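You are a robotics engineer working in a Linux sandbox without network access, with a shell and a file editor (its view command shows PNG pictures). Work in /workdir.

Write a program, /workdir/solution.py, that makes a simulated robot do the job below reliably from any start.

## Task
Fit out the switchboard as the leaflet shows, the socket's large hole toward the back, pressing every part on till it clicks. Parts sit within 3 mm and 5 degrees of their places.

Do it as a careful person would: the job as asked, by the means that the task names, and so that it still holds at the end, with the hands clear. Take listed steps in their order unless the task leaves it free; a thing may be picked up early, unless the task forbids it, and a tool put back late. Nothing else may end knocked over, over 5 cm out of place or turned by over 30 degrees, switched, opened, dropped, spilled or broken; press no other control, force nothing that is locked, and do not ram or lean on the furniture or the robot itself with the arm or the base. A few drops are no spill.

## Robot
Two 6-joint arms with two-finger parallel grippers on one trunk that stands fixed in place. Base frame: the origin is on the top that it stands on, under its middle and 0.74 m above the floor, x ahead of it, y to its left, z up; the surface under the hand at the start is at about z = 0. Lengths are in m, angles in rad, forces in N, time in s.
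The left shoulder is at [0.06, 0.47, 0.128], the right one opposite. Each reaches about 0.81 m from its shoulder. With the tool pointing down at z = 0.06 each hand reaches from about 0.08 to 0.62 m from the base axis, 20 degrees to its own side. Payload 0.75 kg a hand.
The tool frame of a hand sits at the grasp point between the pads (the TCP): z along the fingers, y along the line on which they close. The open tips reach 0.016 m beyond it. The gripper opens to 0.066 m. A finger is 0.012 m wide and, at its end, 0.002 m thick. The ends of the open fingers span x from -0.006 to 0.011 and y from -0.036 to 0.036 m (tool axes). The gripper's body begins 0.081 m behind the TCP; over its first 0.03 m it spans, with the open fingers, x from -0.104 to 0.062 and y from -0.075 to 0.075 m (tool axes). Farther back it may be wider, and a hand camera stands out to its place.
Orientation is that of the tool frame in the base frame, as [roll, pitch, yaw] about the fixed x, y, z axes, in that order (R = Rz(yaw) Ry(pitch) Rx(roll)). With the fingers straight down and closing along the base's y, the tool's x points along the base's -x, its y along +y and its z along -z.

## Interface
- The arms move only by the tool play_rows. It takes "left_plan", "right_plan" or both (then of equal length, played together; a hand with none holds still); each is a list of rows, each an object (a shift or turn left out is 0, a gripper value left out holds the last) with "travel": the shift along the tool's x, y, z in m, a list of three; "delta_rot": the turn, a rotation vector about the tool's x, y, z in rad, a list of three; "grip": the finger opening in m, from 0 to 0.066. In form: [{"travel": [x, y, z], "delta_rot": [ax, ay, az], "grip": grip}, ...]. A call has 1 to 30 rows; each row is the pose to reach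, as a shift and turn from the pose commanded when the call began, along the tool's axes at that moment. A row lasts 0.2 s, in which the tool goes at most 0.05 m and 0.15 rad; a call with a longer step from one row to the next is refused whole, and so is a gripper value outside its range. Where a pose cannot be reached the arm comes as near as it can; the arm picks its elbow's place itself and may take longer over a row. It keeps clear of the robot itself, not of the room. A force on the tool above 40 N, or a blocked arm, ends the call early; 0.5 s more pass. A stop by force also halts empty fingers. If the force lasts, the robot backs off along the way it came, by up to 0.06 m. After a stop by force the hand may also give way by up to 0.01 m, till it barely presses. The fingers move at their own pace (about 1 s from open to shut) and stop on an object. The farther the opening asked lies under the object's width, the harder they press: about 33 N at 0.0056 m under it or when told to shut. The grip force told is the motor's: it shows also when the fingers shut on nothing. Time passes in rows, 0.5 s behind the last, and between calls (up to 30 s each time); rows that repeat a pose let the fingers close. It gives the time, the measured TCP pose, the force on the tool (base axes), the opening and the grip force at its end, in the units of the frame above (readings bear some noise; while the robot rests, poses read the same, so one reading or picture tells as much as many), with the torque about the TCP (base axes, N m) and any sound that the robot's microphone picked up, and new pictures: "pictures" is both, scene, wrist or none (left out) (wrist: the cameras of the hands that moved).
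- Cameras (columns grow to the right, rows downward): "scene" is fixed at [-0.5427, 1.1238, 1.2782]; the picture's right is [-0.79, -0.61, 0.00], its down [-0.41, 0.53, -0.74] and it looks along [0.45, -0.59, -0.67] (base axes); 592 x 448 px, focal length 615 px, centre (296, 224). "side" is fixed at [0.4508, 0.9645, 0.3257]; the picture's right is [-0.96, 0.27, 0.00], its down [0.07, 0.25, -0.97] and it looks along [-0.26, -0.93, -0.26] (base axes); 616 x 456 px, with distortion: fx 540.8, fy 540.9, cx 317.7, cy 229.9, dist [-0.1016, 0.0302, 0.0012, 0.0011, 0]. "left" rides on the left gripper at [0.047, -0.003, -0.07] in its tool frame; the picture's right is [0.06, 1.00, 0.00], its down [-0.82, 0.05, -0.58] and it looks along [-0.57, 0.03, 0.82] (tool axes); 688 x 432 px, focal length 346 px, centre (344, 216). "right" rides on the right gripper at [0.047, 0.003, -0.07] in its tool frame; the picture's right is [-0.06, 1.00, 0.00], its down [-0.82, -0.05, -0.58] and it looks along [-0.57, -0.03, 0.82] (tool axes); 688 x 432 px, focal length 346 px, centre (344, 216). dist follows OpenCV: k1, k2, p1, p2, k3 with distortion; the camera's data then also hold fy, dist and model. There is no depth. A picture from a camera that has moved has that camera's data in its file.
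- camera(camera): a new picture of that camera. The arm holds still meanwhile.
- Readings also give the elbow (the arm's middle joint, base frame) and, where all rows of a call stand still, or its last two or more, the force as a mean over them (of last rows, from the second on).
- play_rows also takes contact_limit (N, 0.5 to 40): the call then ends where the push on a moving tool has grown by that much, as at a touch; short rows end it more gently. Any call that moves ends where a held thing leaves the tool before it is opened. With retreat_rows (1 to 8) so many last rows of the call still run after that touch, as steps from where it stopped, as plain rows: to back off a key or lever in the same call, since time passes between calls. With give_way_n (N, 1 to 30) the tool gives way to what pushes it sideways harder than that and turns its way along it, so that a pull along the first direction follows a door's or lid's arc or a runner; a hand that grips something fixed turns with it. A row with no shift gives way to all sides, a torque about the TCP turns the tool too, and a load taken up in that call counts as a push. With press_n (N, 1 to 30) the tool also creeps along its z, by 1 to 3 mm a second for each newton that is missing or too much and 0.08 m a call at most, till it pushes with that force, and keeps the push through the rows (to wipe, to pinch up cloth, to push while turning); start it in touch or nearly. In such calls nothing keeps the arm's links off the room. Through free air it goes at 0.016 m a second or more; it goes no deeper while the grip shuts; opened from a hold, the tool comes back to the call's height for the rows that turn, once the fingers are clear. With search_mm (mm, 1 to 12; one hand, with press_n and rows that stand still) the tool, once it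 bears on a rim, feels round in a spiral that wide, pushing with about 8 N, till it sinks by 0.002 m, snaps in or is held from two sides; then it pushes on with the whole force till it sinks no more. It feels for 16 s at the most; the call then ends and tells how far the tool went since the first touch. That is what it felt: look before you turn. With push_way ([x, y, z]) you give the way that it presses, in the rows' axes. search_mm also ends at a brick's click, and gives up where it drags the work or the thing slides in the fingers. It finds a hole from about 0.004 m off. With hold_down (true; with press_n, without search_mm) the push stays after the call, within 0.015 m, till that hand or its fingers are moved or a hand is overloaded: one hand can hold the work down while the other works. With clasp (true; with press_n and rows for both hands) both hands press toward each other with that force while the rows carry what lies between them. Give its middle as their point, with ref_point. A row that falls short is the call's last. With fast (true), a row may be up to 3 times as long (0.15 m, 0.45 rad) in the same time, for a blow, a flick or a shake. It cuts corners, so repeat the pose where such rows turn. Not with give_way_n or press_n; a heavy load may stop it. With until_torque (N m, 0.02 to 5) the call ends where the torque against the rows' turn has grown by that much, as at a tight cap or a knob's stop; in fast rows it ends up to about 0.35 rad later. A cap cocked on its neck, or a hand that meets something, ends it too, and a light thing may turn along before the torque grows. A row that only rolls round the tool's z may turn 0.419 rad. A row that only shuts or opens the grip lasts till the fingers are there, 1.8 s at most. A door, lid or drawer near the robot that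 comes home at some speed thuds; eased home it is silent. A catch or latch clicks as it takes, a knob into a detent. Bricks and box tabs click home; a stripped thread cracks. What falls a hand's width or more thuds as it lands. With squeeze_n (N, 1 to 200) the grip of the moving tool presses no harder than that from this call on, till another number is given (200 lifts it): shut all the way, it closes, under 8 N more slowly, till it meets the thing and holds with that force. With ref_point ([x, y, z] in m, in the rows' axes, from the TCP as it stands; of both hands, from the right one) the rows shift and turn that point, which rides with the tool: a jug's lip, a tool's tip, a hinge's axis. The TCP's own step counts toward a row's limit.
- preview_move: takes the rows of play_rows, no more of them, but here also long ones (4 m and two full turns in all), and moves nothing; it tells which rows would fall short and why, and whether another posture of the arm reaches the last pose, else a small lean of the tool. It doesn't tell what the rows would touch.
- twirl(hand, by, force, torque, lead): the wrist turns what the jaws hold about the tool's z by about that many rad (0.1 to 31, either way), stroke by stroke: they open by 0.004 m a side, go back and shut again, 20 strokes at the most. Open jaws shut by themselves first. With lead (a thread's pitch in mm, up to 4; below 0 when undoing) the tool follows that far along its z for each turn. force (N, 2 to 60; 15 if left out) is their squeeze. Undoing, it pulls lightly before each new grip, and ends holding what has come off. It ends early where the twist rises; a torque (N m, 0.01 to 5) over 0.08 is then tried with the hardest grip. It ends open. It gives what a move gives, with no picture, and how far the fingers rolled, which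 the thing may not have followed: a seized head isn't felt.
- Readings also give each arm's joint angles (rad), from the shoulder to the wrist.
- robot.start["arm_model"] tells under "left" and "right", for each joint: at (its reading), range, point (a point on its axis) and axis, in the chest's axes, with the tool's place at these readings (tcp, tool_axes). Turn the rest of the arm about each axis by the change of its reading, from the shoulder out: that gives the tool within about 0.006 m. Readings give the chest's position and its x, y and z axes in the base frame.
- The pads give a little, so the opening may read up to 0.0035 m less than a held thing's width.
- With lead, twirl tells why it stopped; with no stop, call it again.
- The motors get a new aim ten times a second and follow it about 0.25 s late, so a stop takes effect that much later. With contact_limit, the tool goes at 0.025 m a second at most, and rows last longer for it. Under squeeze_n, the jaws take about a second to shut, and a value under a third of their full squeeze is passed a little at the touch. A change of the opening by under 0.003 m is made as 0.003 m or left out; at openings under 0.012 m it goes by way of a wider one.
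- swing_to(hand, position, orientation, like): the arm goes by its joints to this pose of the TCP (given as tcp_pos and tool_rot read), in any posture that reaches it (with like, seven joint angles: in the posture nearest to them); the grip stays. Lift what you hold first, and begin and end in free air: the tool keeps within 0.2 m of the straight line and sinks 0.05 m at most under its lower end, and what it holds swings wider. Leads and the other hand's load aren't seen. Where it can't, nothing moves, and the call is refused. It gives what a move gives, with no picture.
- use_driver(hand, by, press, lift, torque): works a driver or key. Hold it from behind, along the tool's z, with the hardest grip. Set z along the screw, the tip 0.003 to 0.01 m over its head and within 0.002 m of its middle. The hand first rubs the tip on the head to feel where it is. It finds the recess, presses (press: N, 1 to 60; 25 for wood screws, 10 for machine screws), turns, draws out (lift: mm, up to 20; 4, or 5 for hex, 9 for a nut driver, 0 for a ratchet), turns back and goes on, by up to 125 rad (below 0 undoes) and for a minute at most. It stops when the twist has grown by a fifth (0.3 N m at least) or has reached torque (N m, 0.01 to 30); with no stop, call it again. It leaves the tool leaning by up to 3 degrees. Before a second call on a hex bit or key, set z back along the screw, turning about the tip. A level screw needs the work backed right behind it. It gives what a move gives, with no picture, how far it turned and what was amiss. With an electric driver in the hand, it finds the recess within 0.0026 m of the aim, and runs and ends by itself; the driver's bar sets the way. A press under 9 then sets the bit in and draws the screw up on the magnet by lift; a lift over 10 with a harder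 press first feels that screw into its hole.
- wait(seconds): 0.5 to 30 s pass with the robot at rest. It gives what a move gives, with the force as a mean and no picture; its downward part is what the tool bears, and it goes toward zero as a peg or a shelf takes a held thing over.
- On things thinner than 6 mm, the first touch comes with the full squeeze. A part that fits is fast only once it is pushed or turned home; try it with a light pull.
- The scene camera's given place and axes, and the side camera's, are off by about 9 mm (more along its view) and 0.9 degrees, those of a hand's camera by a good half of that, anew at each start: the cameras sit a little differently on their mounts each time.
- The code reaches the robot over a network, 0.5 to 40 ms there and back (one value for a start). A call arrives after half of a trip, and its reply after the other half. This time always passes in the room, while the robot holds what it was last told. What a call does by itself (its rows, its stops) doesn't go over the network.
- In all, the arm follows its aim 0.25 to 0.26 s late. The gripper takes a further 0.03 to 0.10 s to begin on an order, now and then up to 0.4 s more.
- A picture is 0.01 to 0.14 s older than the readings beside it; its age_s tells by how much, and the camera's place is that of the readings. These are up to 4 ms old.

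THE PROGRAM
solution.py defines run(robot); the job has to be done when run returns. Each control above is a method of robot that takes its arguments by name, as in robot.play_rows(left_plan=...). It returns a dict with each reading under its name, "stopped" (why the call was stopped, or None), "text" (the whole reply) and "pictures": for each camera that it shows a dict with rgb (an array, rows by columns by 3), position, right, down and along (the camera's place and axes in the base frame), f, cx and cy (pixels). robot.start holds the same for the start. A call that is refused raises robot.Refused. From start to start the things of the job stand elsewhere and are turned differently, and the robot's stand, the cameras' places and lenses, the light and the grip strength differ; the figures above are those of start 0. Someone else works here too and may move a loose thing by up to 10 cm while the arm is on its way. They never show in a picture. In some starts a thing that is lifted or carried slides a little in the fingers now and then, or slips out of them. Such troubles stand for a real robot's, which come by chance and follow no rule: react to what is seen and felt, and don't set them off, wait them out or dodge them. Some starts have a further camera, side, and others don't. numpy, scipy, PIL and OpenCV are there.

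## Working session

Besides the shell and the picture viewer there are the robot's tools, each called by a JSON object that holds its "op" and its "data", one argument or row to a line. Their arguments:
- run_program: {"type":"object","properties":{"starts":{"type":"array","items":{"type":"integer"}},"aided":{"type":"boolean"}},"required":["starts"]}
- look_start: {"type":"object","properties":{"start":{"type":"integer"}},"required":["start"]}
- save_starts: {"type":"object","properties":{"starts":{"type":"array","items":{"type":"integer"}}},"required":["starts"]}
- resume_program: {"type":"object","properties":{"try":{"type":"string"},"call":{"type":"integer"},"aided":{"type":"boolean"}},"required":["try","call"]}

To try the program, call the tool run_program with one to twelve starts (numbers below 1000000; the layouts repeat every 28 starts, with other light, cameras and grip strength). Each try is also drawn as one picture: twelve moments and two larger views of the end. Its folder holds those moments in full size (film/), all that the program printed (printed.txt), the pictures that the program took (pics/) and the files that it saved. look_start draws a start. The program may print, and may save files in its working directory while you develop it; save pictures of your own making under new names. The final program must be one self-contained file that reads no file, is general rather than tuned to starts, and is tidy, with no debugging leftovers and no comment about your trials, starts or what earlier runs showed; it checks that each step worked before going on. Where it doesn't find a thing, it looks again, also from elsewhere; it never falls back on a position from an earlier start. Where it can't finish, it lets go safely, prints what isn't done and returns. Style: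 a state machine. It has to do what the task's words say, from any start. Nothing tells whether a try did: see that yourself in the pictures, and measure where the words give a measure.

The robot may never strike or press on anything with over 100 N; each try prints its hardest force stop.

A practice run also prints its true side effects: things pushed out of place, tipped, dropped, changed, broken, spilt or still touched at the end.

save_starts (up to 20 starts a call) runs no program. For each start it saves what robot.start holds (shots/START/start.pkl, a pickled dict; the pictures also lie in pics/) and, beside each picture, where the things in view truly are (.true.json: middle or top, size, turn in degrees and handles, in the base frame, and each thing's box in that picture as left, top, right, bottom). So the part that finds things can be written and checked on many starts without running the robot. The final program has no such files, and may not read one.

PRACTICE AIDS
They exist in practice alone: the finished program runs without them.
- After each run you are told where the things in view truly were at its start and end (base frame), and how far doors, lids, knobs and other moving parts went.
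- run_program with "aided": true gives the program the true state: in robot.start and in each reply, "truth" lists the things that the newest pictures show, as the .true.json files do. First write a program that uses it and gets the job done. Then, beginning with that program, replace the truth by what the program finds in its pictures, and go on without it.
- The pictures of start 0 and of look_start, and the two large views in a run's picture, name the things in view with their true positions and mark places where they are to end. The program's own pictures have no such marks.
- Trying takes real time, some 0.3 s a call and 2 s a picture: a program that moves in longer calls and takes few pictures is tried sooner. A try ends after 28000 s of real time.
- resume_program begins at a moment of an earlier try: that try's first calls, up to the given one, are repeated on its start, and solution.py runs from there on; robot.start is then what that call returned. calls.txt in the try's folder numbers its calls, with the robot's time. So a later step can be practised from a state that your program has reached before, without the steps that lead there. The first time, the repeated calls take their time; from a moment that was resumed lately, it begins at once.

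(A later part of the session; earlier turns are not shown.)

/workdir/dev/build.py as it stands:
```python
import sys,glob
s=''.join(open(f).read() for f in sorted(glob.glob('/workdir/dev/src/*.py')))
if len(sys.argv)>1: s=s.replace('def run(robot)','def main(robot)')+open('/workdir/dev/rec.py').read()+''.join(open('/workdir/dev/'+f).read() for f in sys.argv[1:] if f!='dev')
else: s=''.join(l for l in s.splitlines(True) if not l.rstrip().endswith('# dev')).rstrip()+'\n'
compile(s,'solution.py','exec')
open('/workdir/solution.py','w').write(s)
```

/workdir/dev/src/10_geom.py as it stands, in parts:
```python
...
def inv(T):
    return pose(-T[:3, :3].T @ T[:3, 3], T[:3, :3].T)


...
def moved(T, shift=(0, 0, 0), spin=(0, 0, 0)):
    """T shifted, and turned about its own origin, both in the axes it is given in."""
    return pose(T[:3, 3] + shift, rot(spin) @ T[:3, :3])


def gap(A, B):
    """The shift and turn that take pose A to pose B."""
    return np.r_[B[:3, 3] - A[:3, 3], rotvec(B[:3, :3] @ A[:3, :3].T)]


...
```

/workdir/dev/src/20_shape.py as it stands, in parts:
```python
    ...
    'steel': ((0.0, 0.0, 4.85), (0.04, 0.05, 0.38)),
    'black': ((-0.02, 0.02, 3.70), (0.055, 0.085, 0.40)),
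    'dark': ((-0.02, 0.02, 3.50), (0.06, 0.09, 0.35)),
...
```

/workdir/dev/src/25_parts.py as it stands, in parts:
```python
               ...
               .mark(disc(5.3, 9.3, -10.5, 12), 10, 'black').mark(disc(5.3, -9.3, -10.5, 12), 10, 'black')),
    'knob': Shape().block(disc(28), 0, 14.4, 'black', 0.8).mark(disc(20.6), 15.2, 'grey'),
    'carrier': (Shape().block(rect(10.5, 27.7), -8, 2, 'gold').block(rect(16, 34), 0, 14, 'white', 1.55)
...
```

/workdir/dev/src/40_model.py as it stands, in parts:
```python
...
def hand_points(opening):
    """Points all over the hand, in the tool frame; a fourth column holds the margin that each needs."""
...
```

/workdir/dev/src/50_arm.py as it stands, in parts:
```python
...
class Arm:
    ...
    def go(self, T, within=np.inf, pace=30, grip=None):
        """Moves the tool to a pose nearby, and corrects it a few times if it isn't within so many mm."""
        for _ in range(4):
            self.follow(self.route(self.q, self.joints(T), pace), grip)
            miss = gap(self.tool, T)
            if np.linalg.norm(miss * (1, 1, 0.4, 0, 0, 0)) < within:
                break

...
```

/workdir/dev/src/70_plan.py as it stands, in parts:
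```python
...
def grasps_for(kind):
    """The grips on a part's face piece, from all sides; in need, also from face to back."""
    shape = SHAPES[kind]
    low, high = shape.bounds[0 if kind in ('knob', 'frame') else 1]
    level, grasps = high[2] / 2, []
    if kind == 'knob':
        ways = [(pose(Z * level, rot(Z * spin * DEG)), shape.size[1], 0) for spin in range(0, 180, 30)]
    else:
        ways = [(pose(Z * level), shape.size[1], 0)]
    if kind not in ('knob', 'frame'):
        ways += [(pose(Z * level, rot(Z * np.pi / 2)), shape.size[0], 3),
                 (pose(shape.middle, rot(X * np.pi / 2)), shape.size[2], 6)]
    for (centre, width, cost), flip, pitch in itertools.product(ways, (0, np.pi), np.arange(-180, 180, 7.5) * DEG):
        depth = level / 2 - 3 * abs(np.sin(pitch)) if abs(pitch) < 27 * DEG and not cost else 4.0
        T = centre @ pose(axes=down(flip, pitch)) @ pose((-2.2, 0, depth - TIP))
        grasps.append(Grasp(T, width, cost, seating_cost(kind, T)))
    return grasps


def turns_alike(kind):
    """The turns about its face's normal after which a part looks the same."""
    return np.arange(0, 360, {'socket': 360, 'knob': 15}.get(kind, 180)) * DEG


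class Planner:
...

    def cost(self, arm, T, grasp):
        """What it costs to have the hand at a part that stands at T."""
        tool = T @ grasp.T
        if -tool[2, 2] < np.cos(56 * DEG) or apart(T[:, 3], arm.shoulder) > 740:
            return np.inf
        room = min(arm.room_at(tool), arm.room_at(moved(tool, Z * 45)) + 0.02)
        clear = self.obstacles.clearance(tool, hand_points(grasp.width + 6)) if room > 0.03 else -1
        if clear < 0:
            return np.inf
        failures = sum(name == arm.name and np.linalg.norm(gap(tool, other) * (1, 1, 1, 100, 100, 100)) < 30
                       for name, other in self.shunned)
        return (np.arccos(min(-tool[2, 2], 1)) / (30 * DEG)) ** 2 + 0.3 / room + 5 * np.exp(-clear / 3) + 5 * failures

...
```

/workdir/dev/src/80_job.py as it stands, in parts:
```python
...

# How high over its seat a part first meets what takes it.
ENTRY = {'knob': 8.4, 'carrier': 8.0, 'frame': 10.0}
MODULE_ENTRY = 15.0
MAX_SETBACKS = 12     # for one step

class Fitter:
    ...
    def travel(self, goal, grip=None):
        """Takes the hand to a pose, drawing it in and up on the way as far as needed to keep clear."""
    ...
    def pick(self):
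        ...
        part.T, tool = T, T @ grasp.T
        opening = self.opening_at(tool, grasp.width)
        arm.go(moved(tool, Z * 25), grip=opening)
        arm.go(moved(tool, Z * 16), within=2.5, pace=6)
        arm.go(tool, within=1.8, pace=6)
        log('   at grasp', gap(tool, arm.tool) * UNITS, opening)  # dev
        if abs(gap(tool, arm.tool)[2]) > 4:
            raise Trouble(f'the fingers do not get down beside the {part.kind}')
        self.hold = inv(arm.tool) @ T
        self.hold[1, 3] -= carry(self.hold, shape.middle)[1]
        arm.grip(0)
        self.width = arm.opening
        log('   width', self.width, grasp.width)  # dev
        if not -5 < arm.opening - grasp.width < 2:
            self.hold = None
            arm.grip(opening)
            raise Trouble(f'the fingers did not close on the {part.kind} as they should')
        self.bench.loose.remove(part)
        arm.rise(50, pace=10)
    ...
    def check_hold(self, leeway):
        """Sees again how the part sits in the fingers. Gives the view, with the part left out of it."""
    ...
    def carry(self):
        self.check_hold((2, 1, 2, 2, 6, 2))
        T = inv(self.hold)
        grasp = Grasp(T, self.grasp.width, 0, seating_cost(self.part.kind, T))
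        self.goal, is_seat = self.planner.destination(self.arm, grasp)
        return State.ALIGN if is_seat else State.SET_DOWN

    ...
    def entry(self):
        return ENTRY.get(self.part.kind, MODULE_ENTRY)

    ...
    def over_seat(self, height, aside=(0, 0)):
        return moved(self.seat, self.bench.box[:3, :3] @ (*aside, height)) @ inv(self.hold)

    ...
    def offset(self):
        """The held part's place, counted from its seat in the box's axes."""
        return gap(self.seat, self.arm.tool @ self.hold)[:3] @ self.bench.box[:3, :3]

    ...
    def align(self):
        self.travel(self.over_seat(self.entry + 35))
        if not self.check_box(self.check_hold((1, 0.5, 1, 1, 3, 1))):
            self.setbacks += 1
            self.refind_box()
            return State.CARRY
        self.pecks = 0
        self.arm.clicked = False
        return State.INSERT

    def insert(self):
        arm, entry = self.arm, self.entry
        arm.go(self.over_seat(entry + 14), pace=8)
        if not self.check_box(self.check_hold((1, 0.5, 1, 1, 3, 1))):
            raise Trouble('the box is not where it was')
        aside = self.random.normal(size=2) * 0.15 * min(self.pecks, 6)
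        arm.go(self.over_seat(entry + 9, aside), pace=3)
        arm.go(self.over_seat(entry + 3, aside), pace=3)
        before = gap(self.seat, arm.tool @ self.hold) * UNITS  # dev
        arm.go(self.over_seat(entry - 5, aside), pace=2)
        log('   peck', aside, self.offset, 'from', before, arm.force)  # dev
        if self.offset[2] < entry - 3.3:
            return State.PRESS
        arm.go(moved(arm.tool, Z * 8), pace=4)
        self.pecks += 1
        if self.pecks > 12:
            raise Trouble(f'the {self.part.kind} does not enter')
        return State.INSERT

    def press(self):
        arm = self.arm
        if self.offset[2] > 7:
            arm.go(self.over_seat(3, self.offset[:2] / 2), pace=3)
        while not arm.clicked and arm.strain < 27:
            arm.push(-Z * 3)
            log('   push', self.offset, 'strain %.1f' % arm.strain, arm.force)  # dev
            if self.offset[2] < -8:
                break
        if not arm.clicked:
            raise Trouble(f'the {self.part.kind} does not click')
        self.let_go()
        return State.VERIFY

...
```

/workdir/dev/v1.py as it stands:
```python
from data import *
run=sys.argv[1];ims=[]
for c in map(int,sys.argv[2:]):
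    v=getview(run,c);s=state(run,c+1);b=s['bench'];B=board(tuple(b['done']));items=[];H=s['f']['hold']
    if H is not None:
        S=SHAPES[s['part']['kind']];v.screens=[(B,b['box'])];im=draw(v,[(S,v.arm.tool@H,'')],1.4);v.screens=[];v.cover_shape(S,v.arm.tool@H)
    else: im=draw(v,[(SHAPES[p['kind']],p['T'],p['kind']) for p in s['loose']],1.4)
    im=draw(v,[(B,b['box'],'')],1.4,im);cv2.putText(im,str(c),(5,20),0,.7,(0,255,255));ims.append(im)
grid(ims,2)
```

```bash
cd /workdir; grep -E "TROUBLE|loose|close|peck|seated|heard|width|put down|plan|STOP" runs/016_start2/notes.txt | cut -c1-230 | sed 's/  */ /g'; tail -n 12 runs/016_start2/notes.txt
```

```text
[66] loose frame(345,295 t1 0.52) frame(347,-282 t1 0.52) socket(245,265 t4 0.80) regulator(243,-326 t14 0.77) switch(249,-143 t0 0.72) base(250,-241 t7 0.72) switch(344,152 t4 0.78) switch(345,-137 t4 0.68) neon(245,200 t4 0.4
[68] close main [245.1 330.8 19.9] tilt 0 share 0.82 met 0.96 | true main [7.9 0.2 0.1] t0
[68] plan cost 3.9 (here 1.1, direct 3.9)
[74] width 43.7 45.0
[83] peck [-0. -0.] [ 0.6 0. 10. ] from [ 1.1 0.7 16.3 0. 0.1 0. ] [ 0.3 -1.2 2.8]
[88] heard snap
[94] seated [ 0.2 -0. -1.1 0.1 0. 0.1] 0.96 | true main [ 6.4 -0.5 -0.3] t0
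[97] TROUBLE the base is not where it was seen
[102] close neon [246. 202.2 18.7] tilt 0 share 0.48 met 0.86 | true neon [7. 0.8 1.3] t0
[105] close base [ 256.2 -170.1 18.5] tilt 0 share 0.73 met 0.76 | true base [4.8 0.1 0.5] t0
[107] close neon [ 256.4 -169.1 24.3] tilt 163 share 0.76 met 0.82 | true base [ 4.6 -0.9 -5.3] t0
[107] TROUBLE the base is not where it was seen
[134] loose socket(246,267 t5 0.85) regulator(244,-330 t5 0.82) frame(347,-282 t1 0.43) frame(344,297 t1 0.35) neon(246,203 t11 0.66) switch(343,-142 t8 0.88) switch(342,156 t11 0.89) switch(246,-137 t23 0.66) switch(245,399 t8
[137] close base [ 256. -169.7 17.6] tilt 0 share 0.82 met 0.90 | true base [ 5. -0.3 1.4] t0
[137] plan cost 4.3 (here 0.5, direct 4.3)
[143] width 44.3 45.0
[153] peck [ 0. -0.] [-0.1 0.4 11.1] from [ 0.3 -0.9 16. 0. 0.2 0. ] [-0.8 -0.9 5. ]
[157] heard snap
[163] seated [ 0.2 -0.2 -0.5 -0.3 -0. 0.2] 0.98 | true base [ 6.7 -0.1 0.2] t0
[167] close neon [245.9 202.2 18.1] tilt 0 share 0.52 met 0.82 | true neon [7.1 0.8 1.9] t0
[167] plan cost 3.5 (here 0.5, direct 3.5)
[173] width 43.7 45.0
[183] peck [-0. 0.] [-0. 0.2 10.5] from [-0.6 -0.3 17.5 -0.3 0. -0.1] [-1.3 1.6 4.6]
[188] heard snap
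[194] seated [ 0.3 0.3 -0.9 -0.1 0.1 -0. ] 0.98 | true neon [ 6.3 -0.8 -0.1] t1
[198] close switch [ 343.1 -140.5 19.8] tilt 0 share 0.89 met 1.00 | true switch [ 4.9 -0.5 0.2] t0
[198] plan cost 3.6 (here 0.5, direct 3.6)
[204] width 43.7 45.0
[214] peck [0. 0.] [ 0.4 -0.2 10.1] from [ 0.2 -1. 15.1 -0.1 -0.2 -0.1] [ 1.3 -0.2 6.3]
[218] heard snap
[224] seated [ 0.2 0. -0. 0. 0. -0.1] 1.00 | true switch [ 6.2 0. -0.3] t0
[227] close regulator [ 244.4 -328.1 23.7] tilt 0 share 0.85 met 0.97 | true regulator [3.6 0.1 0.3] t0
[227] plan cost 3.9 (here 1.0, direct 3.9)
[233] width 44.0 45.0
[242] peck [ 0. -0.] [ 1.1 0.3 13.2] from [ 0. -0.7 18.9 -0.3 0.1 -0. ] [-3.6 -5.4 10.5]
[248] peck [-0.1 -0.2] [-0.3 -0.2 9. ] from [-0.9 0.4 16.8 0.1 0.1 0.2] [0.7 1.5 1. ]
[253] heard snap
[259] seated [-0. 0.2 -0.7 0.2 -0.1 -0.1] 0.88 | true regulator [ 5.3 -0.5 0.5] t0
[262] close socket [245.5 266.4 19.4] tilt 0 share 0.79 met 0.99 | true socket [ 7.5 0.6 -0.4] t0
[262] plan cost 3.4 (here 0.7, direct 3.4)
[268] width 43.7 45.0
[273] put down [ 0.3 -1.1 1.2 -0.4 0.1 -0. ] [0.6 1.3 9.1]
[279] close socket [170.6 64.7 13.5] tilt 0 share 0.81 met 0.98 | true socket [ 6.4 1.3 -0.5] t0
[279] plan cost 3.1 (here 0.4, direct 3.1)
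[285] width 43.7 45.0
[294] peck [-0. 0.] [-0.2 0.2 8.5] from [-0.8 -0.8 16.4 0.2 0.2 0.1] [ 0.3 -0.6 2. ]
[298] heard snap
[304] seated [-0.1 0. -0.3 0.2 0.3 -0. ] 0.88 | true socket [6.4 0.6 0. ] t0
[306] close switch [246. 397.5 17.2] tilt 82 share 0.80 met 0.94 | true switch [ 8. -0.5 -0.2] t84
[306] plan cost 33.9 (here 0.9, direct inf)
[312] width 43.7 45.0
[317] put down [ 0.9 0. -0.6 -0. -0.4 0.2] [-0.3 1. 12.5]
[323] close switch [271.1 335.4 16.1] tilt 83 share 0.70 met 0.92 | true switch [ 6.9 -0.4 0.9] t84
[323] plan cost 20.1 (here 2.1, direct inf)
[329] width 43.7 45.0
[335] put down [ 0.8 -1.5 1. -0.2 -0.6 -0.4] [-2.7 -0.2 11.7]
[342] close switch [181.2 129.6 14.2] tilt 0 share 0.81 met 0.99 | true switch [ 6.8 1.4 -0.2] t0
[342] plan cost 3.3 (here 0.5, direct 3.3)
[348] width 43.7 45.0
[357] peck [0. 0.] [0.4 0.4 9.9] from [-0.5 -1.2 16.4 -0.2 -0.1 -0. ] [0. 0.7 5.2]
[362] heard snap
[368] seated [ 0.2 0. -0.5 -0. 0. 0.4] 0.99 | true switch [ 6.2 0.2 -0.6] t0
[370] close switch [341.3 155.4 20.1] tilt 0 share 0.87 met 0.99 | true switch [ 6.7 -0.4 -0.1] t0
[370] plan cost 3.3 (here 0.4, direct 3.3)
[376] width 43.7 45.0
[385] peck [-0. 0.] [0.6 0.2 9.3] from [ 0.7 0.1 16.5 -0. -0.1 0.1] [ 1.8 -2.8 5.2]
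[390] heard snap
[396] seated [ 0.2 0. -0.3 0. 0. 0.1] 0.99 | true switch [ 6. 0.7 -0.4] t0
[421] loose frame(348,-281 t0 0.56) frame(345,298 t1 0.52) switch(247,-136 t12 0.75) bell(400,-107 t92 0.59) carrier(244,153 t4 0.64) carrier(349,-358 t158 0.40) knob(84,-279 t19 0.35)
[423] close switch [ 247.9 -136.9 19.5] tilt 0 share 0.85 met 1.00 | true switch [ 5.1 -0.1 0.5] t0
[423] plan cost 3.2 (here 0.4, direct 3.2)
[429] width 43.7 45.0
[438] peck [-0. 0.] [-0.8 0.2 13. ] from [ 0.9 -0. 17. 0. -0.1 -0. ] [-0.2 -0.5 13. ]
[444] peck [-0.1 -0.2] [-0.2 0.2 10.9] from [-0.9 -0.1 17.3 -0.1 -0. 0.3] [ 0. -1. 3.4]
[448] heard snap
[454] seated [ 0.1 0.3 -0.6 0. 0.1 -0.1] 0.97 | true switch [ 5.5 -0.2 -0.1] t1
[456] close bell [ 399.1 -106.6 10.8] tilt 84 share 0.60 met 0.95 | true bell [ 4.9 -0.4 0.2] t84
[456] plan cost 34.6 (here 1.9, direct inf)
[462] width 44.0 45.0
[467] put down [ 0.5 0.3 -0.4 0.3 -0. -0.1] [ 0.3 -1. 11.6]
[473] close bell [ 266.3 -204.2 15.7] tilt 84 share 0.80 met 0.91 | true bell [ 4.7 -0.8 1.3] t84
[473] plan cost 20.1 (here 3.0, direct inf)
[480] width 43.7 45.0
[487] put down [ 0.1 1. -0.7 0.4 -0.1 0.2] [-0.9 -3.3 8.8]
[494] close bell [ 170.6 -108.8 13.9] tilt 0 share 0.64 met 0.99 | true bell [5.4 0.8 1.1] t0
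[494] plan cost 3.2 (here 0.5, direct 3.2)
[500] width 43.7 45.0
[509] peck [-0. 0.] [ 0. 1.9 14.5] from [ 1.6 -0.5 16.5 0. -0.2 0.2] [-0.8 -1.3 15.9]
[515] peck [0.1 0.2] [-0.5 0.1 13.1] from [ 1.3 -0.1 16.3 0. -0.2 -0.2] [ 0.2 -1.6 12.8]
[521] peck [-0. 0.3] [-0.1 -0.2 10. ] from [ 0.2 -0.3 16.5 -0. -0. 0.3] [-0.4 -2.3 5.7]
[525] heard snap
[531] seated [ 0.1 0.5 -1.3 -0.1 0.1 0.2] 0.92 | true bell [5.3 0.1 0.2] t0
[533] TROUBLE the knob is not where it was seen
[564] loose frame(344,297 t0 0.54) frame(346,-282 t1 0.51) knob(85,-278 t7 0.66) carrier(246,150 t11 0.65) carrier(355,-356 t156 0.41)
[567] close knob [ 84.1 -277.5 5.9] tilt 0 share 0.35 met 0.90 | true knob [3.9 0.5 2.1] t0
[567] plan cost 4.0 (here 1.8, direct 4.0)
[573] width 27.0 28.0
[582] peck [0. 0.] [0.3 0.1 2.7] from [-1.2 -1.5 7.8 -0.1 0.2 0.1] [-0.7 -0.9 3.3]
[586] heard snap
[592] seated [-0.2 -0. -1.1 -0. -0.9 0. ] 0.96 | true knob [ 5.6 -0.5 -1.1] t0
[596] close carrier [246. 152.6 16.7] tilt 0 share 0.68 met 0.99 | true carrier [7. 0.4 0.3] t0
[596] plan cost 2.8 (here 0.5, direct 2.8)
[602] width 32.9 34.0
[612] peck [ 0. -0.] [0.4 0.5 6.3] from [0.1 0.1 9.6 0.1 0.2 0.2] [-0.3 0.5 9.8]
[618] peck [-0.2 0.2] [0.7 0. 6.4] from [ 0.4 0.2 9.8 0. -0.1 -0. ] [-0.2 1.4 9.1]
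[624] peck [-0.6 -0.1] [0.8 0.2 5.4] from [0.4 0.3 9.5 0.1 0.1 0. ] [ 1.1 -1.2 8.3]
[630] peck [-0.1 -0.5] [0.6 0.4 5.5] from [ 1.1 0.3 9.5 0.3 -0.2 0.1] [ 0.9 -1.8 8.9]
[636] peck [ 0.4 -0.1] [0.7 0.3 6.3] from [ 0.5 0.2 9.5 0.2 -0.2 -0. ] [-0.9 1.3 9.3]
[642] peck [-0.3 0.4] [0.6 0.9 6.9] from [ 0. 0. 9.5 0. -0. -0.1] [-0.2 -0.9 14.3]
[648] peck [-0.4 1.3] [0.4 1.5 8. ] from [ 1.8 0.2 10.1 -0. -0.1 -0.1] [ 1.5 -0.7 14.6]
[654] peck [ 0.3 -0.4] [0.4 0.6 5.4] from [-0.7 -0.9 9.8 0. -0. -0.2] [ 0.7 -0.1 9.4]
[660] peck [-1.7 -1.2] [ 0.3 -0.4 6.6] from [-1.5 0.7 9.5 -0.2 -0.1 -0.1] [ 0.9 -0.2 8. ]
[666] peck [ 1. -0.] [ 2.8 -0.8 8.1] from [-0.7 -2.5 10.2 -0.1 -0.1 -0. ] [-0.1 -0.3 15.6]
[672] peck [-0.3 1.5] [0.5 1.9 8. ] from [ 1.6 -0.1 9.9 -0.2 0. 0.1] [-1.5 -0.1 15.4]
[678] peck [-1.2 -0.5] [ 0.4 -0.5 6.7] from [ 0.1 1.3 10.2 0.2 -0.2 0.1] [2.1 0.3 7.6]
[684] peck [-0.4 0.5] [0.4 0.4 5.7] from [-0.1 -0.3 8.8 -0. 0.1 -0.2] [-0.5 -0.6 7.9]
[685] TROUBLE the carrier does not enter
[672]    peck [-0.3  1.5] [0.5 1.9 8. ] from [ 1.6 -0.1  9.9 -0.2  0.   0.1] [-1.5 -0.1 15.4]
[673] == INSERT 11 carrier left t=1172 wall=1109
[675]    hold [-0.   0.  -0.  -0.  -0.1 -0.2] 0.87
[675]    box [ 0.  -0.3  0.7 -0.1  0.6  0.1] 0.82
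[678]    peck [-1.2 -0.5] [ 0.4 -0.5  6.7] from [ 0.1  1.3 10.2  0.2 -0.2  0.1] [2.1 0.3 7.6]
[679] == INSERT 11 carrier left t=1179 wall=1119
[681]    hold [ 0.  -0.  -0.   0.  -0.1  0.1] 0.89
[681]    box [-0.2  0.   0.9 -0.1  0.5 -0. ] 0.83
[684]    peck [-0.4  0.5] [0.4 0.4 5.7] from [-0.1 -0.3  8.8 -0.   0.1 -0.2] [-0.5 -0.6  7.9]
[685] TROUBLE the carrier does not enter
[685] == RECOVER 11 carrier left t=1185 wall=1129
[687] == FINISH 11 carrier left t=1188 wall=1132
```

```bash
cd /workdir; sed -n '/^\[262\]/,/^\[273\]/p' runs/016_start2/notes.txt; grep -E "push|heard" runs/016_start2/notes.txt | sed 's/  */ /g' | awk '/heard/{print p; getline; print "   SNAP", $0} {p=$0}'; grep -E " hold | box " runs/016_start2/notes.txt | awk '{k=$2; v=$NF; if(k=="box"&&v<0.75||k=="hold"&&v<0.75) print}' | head -20; cd dev; python3 v1.py 016_start2 97 533 105 567
```

```text
[262]    refine socket ['0.99/2', '0.99/0']
[262]    close socket [245.5 266.4  19.4] tilt 0 share 0.79 met 0.99 | true socket [ 7.5  0.6 -0.4] t0
[262]    plan cost 3.4 (here 0.7, direct 3.4)
[262] == PICK 5 socket left t=0 wall=457
[264]    second look [-0.2 -0.2 -0.3 -0.2  0.1  0.1] 0.92
[267]    at grasp [ 0.5  0.4 -0.5  0.  -0.1 -0.2] 59.0
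[268]    width 43.7 45.0
[269] == CARRY 5 socket left t=515 wall=465
[270]    hold [-0.3  0.4 -1.4 -1.8 -0.6 -0.1] 0.87
[270] == SET_DOWN 5 socket left t=0 wall=469
[273]    put down [ 0.3 -1.1  1.2 -0.4  0.1 -0. ] [0.6 1.3 9.1]
[87] push [0.8 0.4 2.1] strain 18.1 [-3.4 5.3 18.5]
   SNAP [88] push [ 0.8 0.2 -1.3] strain 17.7 [-2.1 4.1 18.2]
[156] push [-0. 0.5 4.2] strain 21.9 [-1.1 -2.3 16.1]
   SNAP [157] push [-0.1 0.4 0.4] strain 21.0 [-1.8 -3.3 14.4]
[187] push [-0.2 0.2 0.4] strain 17.9 [-1.3 4.8 12.2]
   SNAP [188] push [-0.2 0.4 -1. ] strain 19.5 [-3.3 4.6 18.5]
[217] push [0.4 0.3 2.9] strain 19.8 [-1.2 -2.7 18.1]
   SNAP [218] push [ 0.5 0.3 -0.9] strain 19.0 [-1.6 -2.5 15.6]
[252] push [-0.8 0.2 -0.4] strain 16.4 [-0.7 -0.6 15.8]
   SNAP [253] push [-0.6 0.1 -1.3] strain 18.5 [-1.8 -2.1 17.5]
[297] push [0.2 0.5 1. ] strain 13.8 [-0.6 1.3 15.6]
   SNAP [298] push [-0.2 0.1 -0. ] strain 15.8 [-2.9 4.4 18. ]
[361] push [0.5 0.5 2.2] strain 19.0 [-1.5 4.4 18.3]
   SNAP [362] push [ 0.5 0.6 -1.3] strain 18.5 [-1.2 2.9 19.2]
[389] push [0.6 0.6 2.8] strain 19.7 [-3. 7.5 14.8]
   SNAP [390] push [ 0.7 0.4 -1.1] strain 18.8 [-0.9 4.9 16. ]
[447] push [-0. 0.4 3.4] strain 17.1 [-0.9 -1.7 16.1]
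   SNAP [448] push [-0.1 0.4 -0.6] strain 16.1 [-1.3 -3.3 13.4]
[524] push [-0.1 0.1 3.6] strain 16.6 [-2.2 -5.6 15.2]
   SNAP [525] push [-0.3 0.1 -0.6] strain 15.3 [-1.1 -4.4 15.3]
[585] push [ 0.2 -0.2 -0.4] strain 15.4 [-2.3 -3.3 15.3]
   SNAP [586] push [ 0.4 -0.3 -1.4] strain 17.4 [-3.9 -5. 17.7]
```

View /tmp/a.png

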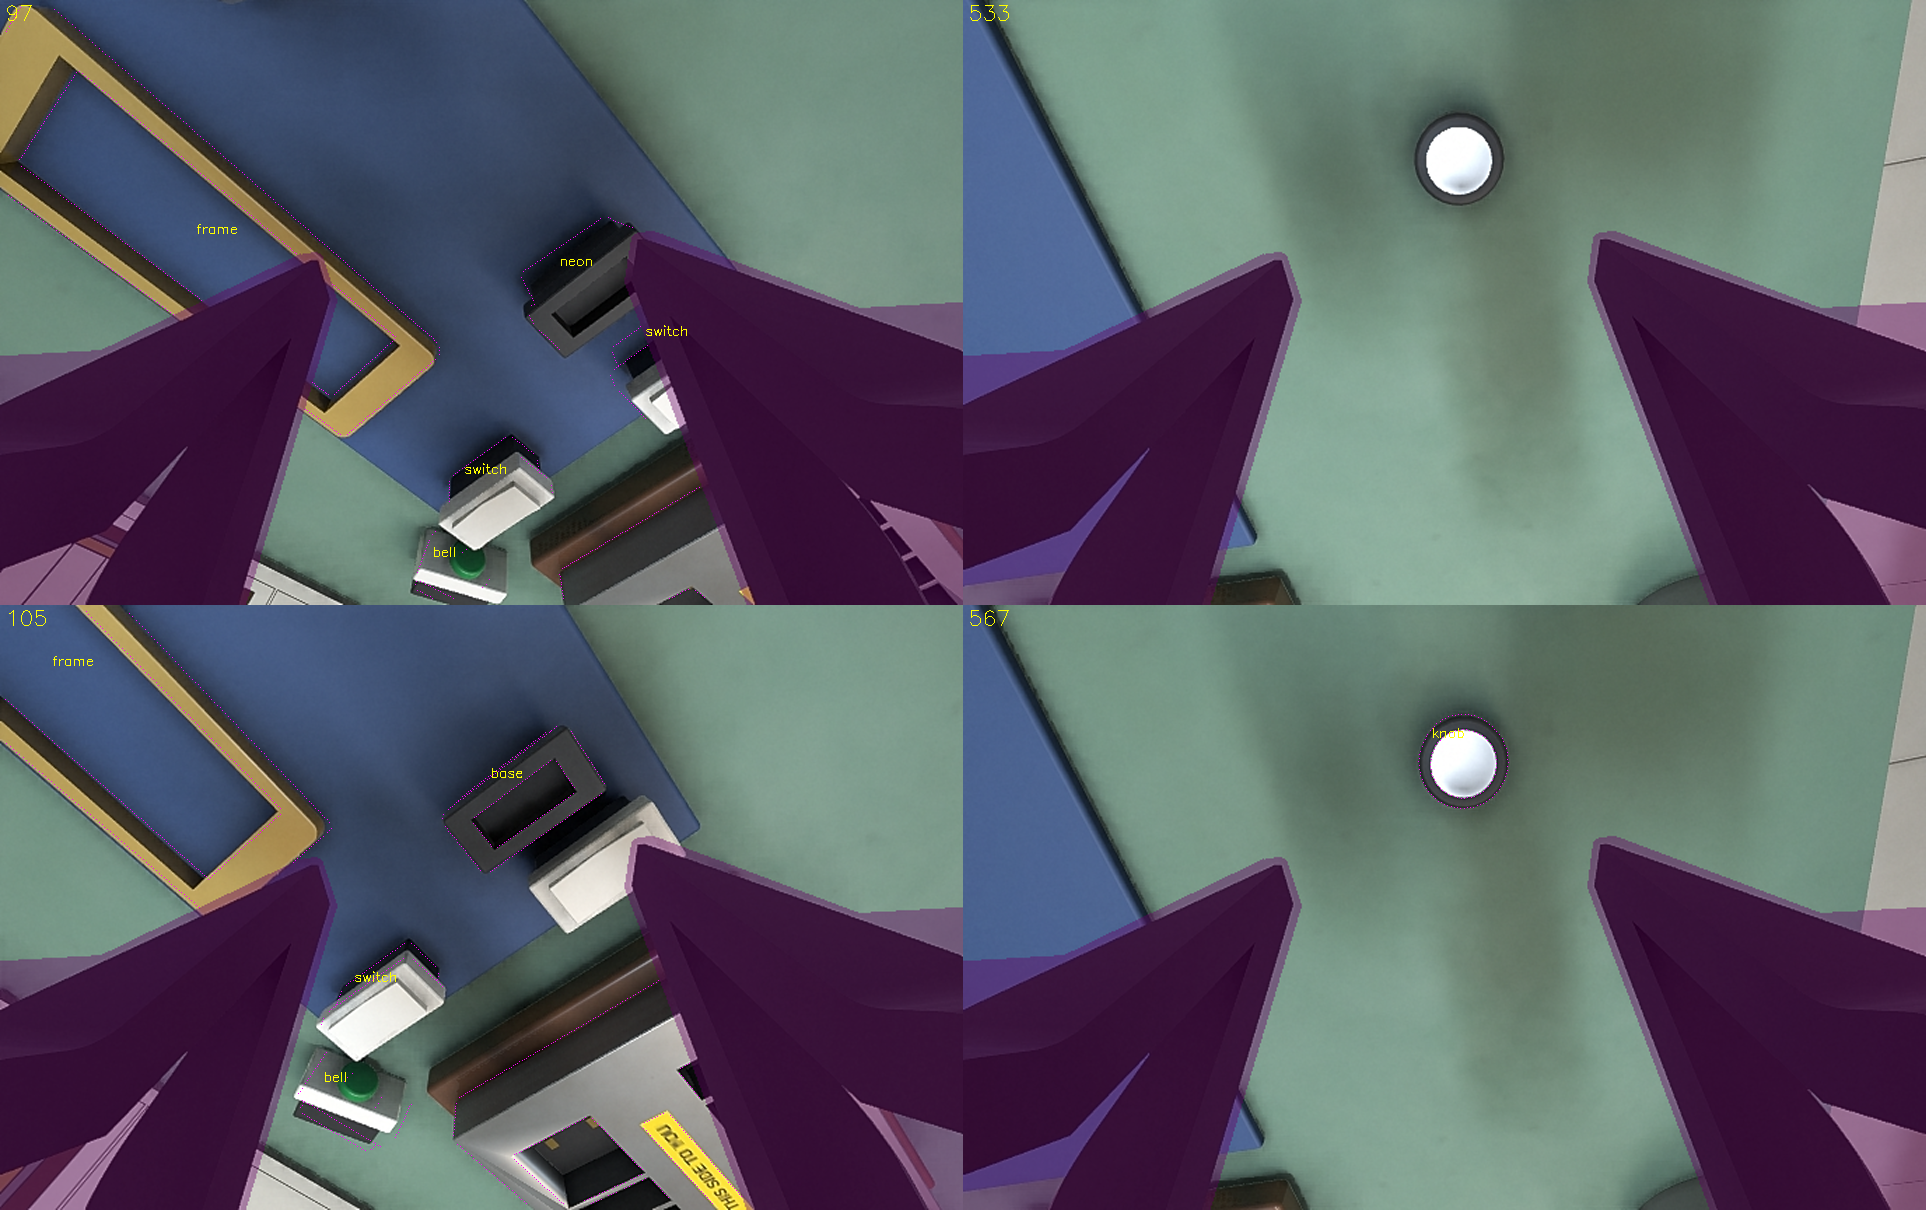

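```bash
cd /workdir/dev; cat /tmp/p3.txt | tail -n +9 | sed 's/ [lr](0 c[0-9]*>0)/./g; s/ @[-0-9,]*//g'; python3 - <<'E'
p='/workdir/dev/src/80_job.py';s=open(p).read()
s=s.replace('''# How high over its seat a part first meets what takes it.
ENTRY = {'knob': 8.4, 'carrier': 8.0, 'frame': 10.0}
MODULE_ENTRY = 15.0
''','''# How high over its seat a part first meets what takes it, and how low it has to get to be in.
ENTRY = {'knob': (8.4, 5.2), 'carrier': (8.0, 7.2), 'frame': (10.0, 6.8)}
MODULE_ENTRY = (15.0, 11.9)
''')
s=s.replace("self.travel(self.over_seat(self.entry + 35))","self.travel(self.over_seat(self.entry[0] + 35))")
s=s.replace("arm, entry = self.arm, self.entry","arm, (entry, entered) = self.arm, self.entry").replace("if self.offset[2] < entry - 3.3:","if self.offset[2] < entered:")
s=s.replace("arm.go(self.over_seat(entry + 3, aside), pace=3)","arm.go(self.over_seat(entry + 4, aside), pace=3)")
s=s.replace("while not arm.clicked and arm.strain < 27:","while not arm.clicked and arm.strain < 36 and arm.force[2] < 32:")
s=s.replace("self.check_hold((2, 1, 2, 2, 6, 2))","self.check_hold((2, 0.7, 1.5, 1, 6, 1))")
s=s.replace('''        self.hold = inv(arm.tool) @ T
        self.hold[1, 3] -= carry(self.hold, shape.middle)[1]
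''','''        self.hold = clamped(inv(arm.tool) @ T, grasp)
''')
open(p,'w').write(s)
p='/workdir/dev/src/70_plan.py';s=open(p).read()
s=s.replace('''def turns_alike''','''def clamped(hold, grasp):
    """A part's pose in the tool frame once the fingers have centred and squared it."""
    ideal = inv(grasp.T)
    miss = gap(ideal, hold)
    return moved(ideal, miss[:3] * (1, 0, 1), miss[3:] * (0, 1, 0))


def turns_alike''')
s=s.replace("depth = level / 2 - 3 * abs(np.sin(pitch))","depth = 0.4 * level - 3 * abs(np.sin(pitch))")
s=s.replace("    def cost(self, arm, T, grasp):","    def cost(self, arm, T, grasp):").replace('''hand_points(grasp.width + 6)) if room > 0.03 else -1
        if clear < 0:''','''hand_points(grasp.width + 6)) if room > 0.03 else -np.inf
        if clear < -1.5:''')
open(p,'w').write(s)
p='/workdir/dev/src/20_shape.py';s=open(p).read()
s=s.replace("    'black': (","    'chrome': ((0.0, 0.02, 5.1), (0.05, 0.06, 0.45)),\n    'black': (")
open(p,'w').write(s)
p='/workdir/dev/src/25_parts.py';s=open(p).read()
s=s.replace("15.2, 'grey')","15.2, 'chrome')")
open(p,'w').write(s)
E
ls ../runs/016_start2/states | grep -E "^(59|60)"; sed -n '600,606p' ../runs/016_start2/calls.txt | cut -c1-100; echo "RESUME='/workdir/runs/016_start2/states/604_ALIGN.pkl'" > r.py; python3 build.py r.py
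```

```text
8 53s 3swit r(16 c10>6 t84) r(39 c9>45 t0). | 4regu r(22 c5>22) | 6swit l(8 c17>6 t84) l(39 c10>45 t0). | 8swit r(6 c17>6 t84) r(46 c11>38 t0).
9 21s 4regu r(15 c17>15) | 8swit r(11 c7>21 t84) r(39 c8>45 t0). | 10knob r(22 c4>23)
10 49s 0main l(32 c1>52 t0). | 4regu r(22 c14>22) | 6swit l(39 c4>45 t0). | 8swit r(23 c11>29 t84) r(39 c15>45 t0).
11 37s 0main l(39 c9>45 t0). | 4regu r(22 c11>22) | 6swit l(10 c11>13 t84) l(39 c15>45 t0).
12 20s 4regu r(22 c8>22) | 8swit r(11 c15>13 t84) r(39 c10>45 t0).
13 18s 0main l(47 c11>38 t0). | 6swit l(39 c16>45 t0). | 10knob r(15 c8>15)
14 26s 6swit l(35 c6>45 t0). | 8swit r(16 c15>13 t84) r(39 c16>45 t0). | 10knob r(22 c8>22)
15 34s 0main l(39 c8>45 t0). | 4regu r(23 c9>22) | 6swit l!(15 c8>6 t84) l(39 c15>45 t0). | 9bell r(39 c9>45 t0).
16 47s 0main l(32 c8>52 t0). | 6swit l(39 c16>45 t0). | 8swit r(22 c2>21 t84) r(39 c15>45 t0). | 9bell r(16 c12>13 t84) r(39 c15>45 t0). | 10knob r(22 c5>22)
17 27s 0main l(6 c0>6 t84) l(39 c10>45 t0). | 6swit l(39 c5>45 t0). | 10knob r(22 c8>22)
18 36s 4regu r(15 c19>15) | 8swit r(16 c11>13 t84) r(39 c10>45 t0). | 11carr l(15 c7>15 t90) l(45 c11>45 t0).
19 34s 0main l(32 c2>52 t0). | 6swit l(32 c16>52 t0). | 8swit r(12 c11>36 t84) r(39 c10>45 t0).
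20 2s 10knob r(15 c8>15)
21 68s 0main l(6 c13>6 t84) l(39 c10>45 t0). | 4regu r(38 c13>38 t0). | 6swit l(15 c10>36 t84) l(39 c10>45 t0). | 8swit r(10 c6>21 t84) r(39 c10>45 t0). | 11carr l(0 c11>0 t90) l(45 c11>45 t0).
22 24s 3swit r(17 c12>13 t84) r(46 c15>38 t0). | 6swit l(13 c14>45 t0).
23 60s 0main l(13 c6>13 t84) l(39 c10>45 t0). | 1base r(2 c12>2 t84) r(39 c10>45 t0). | 6swit l(39 c16>45 t0). | 8swit r(18 c12>13 t84) r(39 c10>45 t0). | 10knob r(22 c8>22)
24 18s 8swit r(24 c2>24 t84) r(39 c10>45 t0). | 10knob r(22 c4>22)
25 37s 3swit r(10 c12>17 t84) r(39 c8>45 t0). | 6swit l(34 c4>52 t0). | 8swit r(39 c12>45 t0).
26 46s 0main l(39 c11>45 t0). | 6swit l(32 c10>52 t0). | 8swit r(32 c1>52 t0). | 11carr l(1 c11>8 t90) l(38 c7>52 t0).
27 19s 4regu r(15 c13>15) | 6swit l(2 c9>2 t84) l(39 c10>45 t0). | 10knob r(22 c6>22)
590_VERIFY.pkl
592_CHOOSE.pkl
592_INSPECT.pkl
596_PICK.pkl
603_CARRY.pkl
604_ALIGN.pkl
607_INSERT.pkl
600 1085.6 s play_rows
601 1086.9 s play_rows
602 1088.2 s play_rows
603 1090.0 s play_rows
604 1090.0 s camera
605 1096.8 s play_rows
606 1098.6 s play_rows
```

{"op": "resume_program", "data": {
  "try": "016_start2",
  "call": 604,
  "aided": true
}}

```text
start 2: the program ran to its end; ended at 1221 s after 84 calls; force stops 0; side effects: none; picture: runs/017_start2/film.png
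truly, at the start (base frame, m): switchboard box middle [0.293, 0.007, 0.019], turned -90.0 degrees; red main switch middle [0.253, 0.331, 0.02], turned -90.0 degrees; black fuse base middle [0.253, -0.239, 0.019], turned -90.0 degrees; orange neon indicator middle [0.253, 0.203, 0.02], turned -90.0 degrees; white switch module middle [0.253, -0.137, 0.02], turned -90.0 degrees; grey fan regulator middle [0.248, -0.328, 0.024], turned 149.0 degrees; three pin socket module middle [0.253, 0.267, 0.019], turned -90.0 degrees; white switch module middle [0.254, 0.397, 0.017], turned -27.0 degrees; white switch module middle [0.348, 0.155, 0.02], turned -90.0 degrees; white switch module middle [0.348, -0.141, 0.02], turned -90.0 degrees; green bell push middle [0.404, -0.107, 0.011], turned 23.0 degrees; china fuse carrier middle [0.253, 0.153, 0.017], turned -90.0 degrees; black regulator knob middle [0.088, -0.277, 0.008], turned 95.0 degrees; gold cover frame middle [0.35, 0.297, 0.011], turned -90.0 degrees; gold cover frame middle [0.35, -0.283, 0.011], turned -90.0 degrees; right module board middle [0.303, -0.253, 0.003], turned -90.0 degrees
truly, at the end (base frame, m): switchboard box middle [0.293, 0.007, 0.019], turned -90.0 degrees; red main switch middle [0.331, 0.063, 0.037], turned -90.0 degrees; black fuse base middle [0.331, 0.041, 0.036], turned 90.0 degrees; orange neon indicator middle [0.331, 0.018, 0.037], turned 90.0 degrees; white switch module middle [0.255, -0.027, 0.037], turned -90.0 degrees; grey fan regulator middle [0.331, -0.038, 0.041], turned -90.0 degrees; three pin socket module middle [0.255, 0.052, 0.036], turned -90.0 degrees; white switch module middle [0.255, 0.018, 0.037], turned -90.0 degrees; white switch module middle [0.255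, -0.004, 0.037], turned -90.0 degrees; white switch module middle [0.331, -0.004, 0.037], turned 90.0 degrees; green bell push middle [0.255, -0.049, 0.038], turned -90.0 degrees; china fuse carrier middle [0.332, 0.041, 0.051], turned 90.0 degrees; black regulator knob middle [0.331, -0.038, 0.056], turned -148.0 degrees; gold cover frame middle [0.255, 0.007, 0.043], turned -90.0 degrees; gold cover frame middle [0.331, 0.007, 0.043], turned 90.0 degrees; left module board middle [0.303, 0.267, 0.003], turned -90.0 degrees
the switchboard is fitted out
```

```bash
cd /workdir; grep -vE "==" runs/017_start2/notes.txt | cut -c1-200 | sed 's/  */ /g'
```

```text
[607] hold [ 0.1 -0. -0.2 -0. -0.2 -0.1] 0.96
[607] box [-0.2 -0. 0.5 -0.2 -0. -0. ] 0.78
[609] hold [ 0. -0. 0. 0. 0.2 0.1] 0.93
[609] box [ 0. -0.3 0.7 -0. 0.6 0.1] 0.84
[612] peck [ 0. -0.] [0. 0.2 6.7] from [-0.2 0.3 9.8 -0. 0. 0.1] [-0.2 0.7 7.8]
[613] push [0.3 0.5 5.6] strain 16.0 [-1.8 1.4 11.8]
[614] push [0.3 0.6 4.7] strain 18.2 [-2.2 3.4 14.9]
[615] heard snap
[615] push [0.4 0.4 1.1] strain 17.6 [-2.2 2.7 16.2]
[621] box [ 0. 0.5 0.7 -0.5 0.2 0.1] 0.82
[621] seated [ 0.5 -0.3 1.2 -0.2 0.2 -0. ] 0.99 | true carrier [ 7.3 -0.8 -0.3] t1
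[625] refine frame ['0.93/0', '0.93/0']
[625] close frame [ 346.4 -282.7 9.4] tilt 0 share 0.36 met 0.93 | true frame [ 3.6 -0.3 1.6] t0
[625] plan cost 3.7 (here 0.6, direct 3.7)
[627] second look [-0.1 1.3 0.4 -0. 0.1 -0.1] 0.86
[630] at grasp [-0.2 -1.5 -1.7 -0.5 0.1 0.1] 66.0
[631] width 56.7 58.0
[633] hold [-0.5 -0. 0.1 0.2 -0.1 0.1] 0.93
[636] hold [-0. -0. 0. 0.1 0. -0. ] 0.90
[636] box [-0.4 -0.6 0.3 0.2 0.6 -0.2] 0.83
[638] hold [-0. 0. -0. 0.1 0. 0. ] 0.93
[638] box [ 0.1 0.1 0.8 0.3 1.1 -0.2] 0.80
[641] peck [-0. 0.] [0.9 0.4 3.6] from [ 0.3 -1.2 9.9 -0.2 0.3 -0.2] [0.2 1.1 2.8]
[642] push [0.8 0.3 1.1] strain 10.4 [-0.5 -0.7 3.5]
[643] push [0.7 0.4 0.6] strain 12.9 [ 0.5 0.4 10.2]
[644] push [0.7 0.4 0.2] strain 15.5 [-0.7 -0.5 13.4]
[645] push [0.7 0.4 0. ] strain 18.3 [-1.2 -2.6 16. ]
[646] push [ 0.6 0.5 -0.1] strain 21.2 [-2.4 -4.7 19.3]
[647] push [ 0.6 0.6 -0.1] strain 24.1 [-4.4 -5.4 20.5]
[648] push [ 0.5 0.6 -0.2] strain 27.0 [-4.3 -7.6 22. ]
[649] heard snap
[649] push [ 1.2 0.3 -0.9] strain 29.3 [ -6.9 -11.6 25.4]
[655] box [-0.1 0. 0.4 0.2 0.2 0.2] 0.82
[655] seated [ 0.1 0.1 -0.5 -0.4 -0.1 -0.1] 0.95 | true frame [ 6.3 -0.3 0.3] t0
[659] refine frame ['0.90/1', '0.89/1']
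[659] close frame [342.6 297.8 9.7] tilt 1 share 0.44 met 0.89 | true frame [ 7.4 -0.8 1.3] t0
[659] plan cost 3.4 (here 0.7, direct 3.4)
[661] second look [-0. -0.9 0. -0.2 0.5 -0.1] 0.75
[664] at grasp [-0.1 0.6 -1.2 0.2 -0. -0.2] 66.0
[665] width 56.7 58.0
[667] hold [-0.7 0. 0. 0.1 0.2 -0.2] 0.91
[669] hold [-0.1 0. 0.1 -0.1 0. -0. ] 0.87
[669] box [0.1 0. 0.6 0. 0.3 0. ] 0.88
[671] hold [-0.1 0. -0. -0.1 0.1 -0. ] 0.91
[671] box [-0.1 -0.4 0.8 0.2 -0.6 0.2] 0.79
[674] peck [-0. -0.] [ 0.8 -0.1 4.3] from [-1. 0. 12.3 0. 0.1 -0.1] [ 0.3 -1.8 2.5]
[675] push [ 0.6 -0.1 1.4] strain 9.8 [ 0.8 -2.3 2.9]
[676] push [ 0.8 -0. 0.3] strain 11.7 [ 1.4 -1.4 6.5]
[677] push [1.2 0. 0.1] strain 14.5 [ 0.8 -0.8 12.5]
[678] push [ 1.7 0.5 -0.4] strain 17.1 [ 0.1 0.2 15.9]
[679] heard snap
[679] push [ 1.2 0. -1.2] strain 19.3 [-1.3 4.3 16.7]
[685] box [ 0.2 0.2 0.7 0. 0.6 -0.2] 0.75
[685] seated [ 0.1 -0.2 -0.1 0.7 -0.4 -0.3] 0.90 | true frame [ 5.8 0.4 -0.6] t0
```

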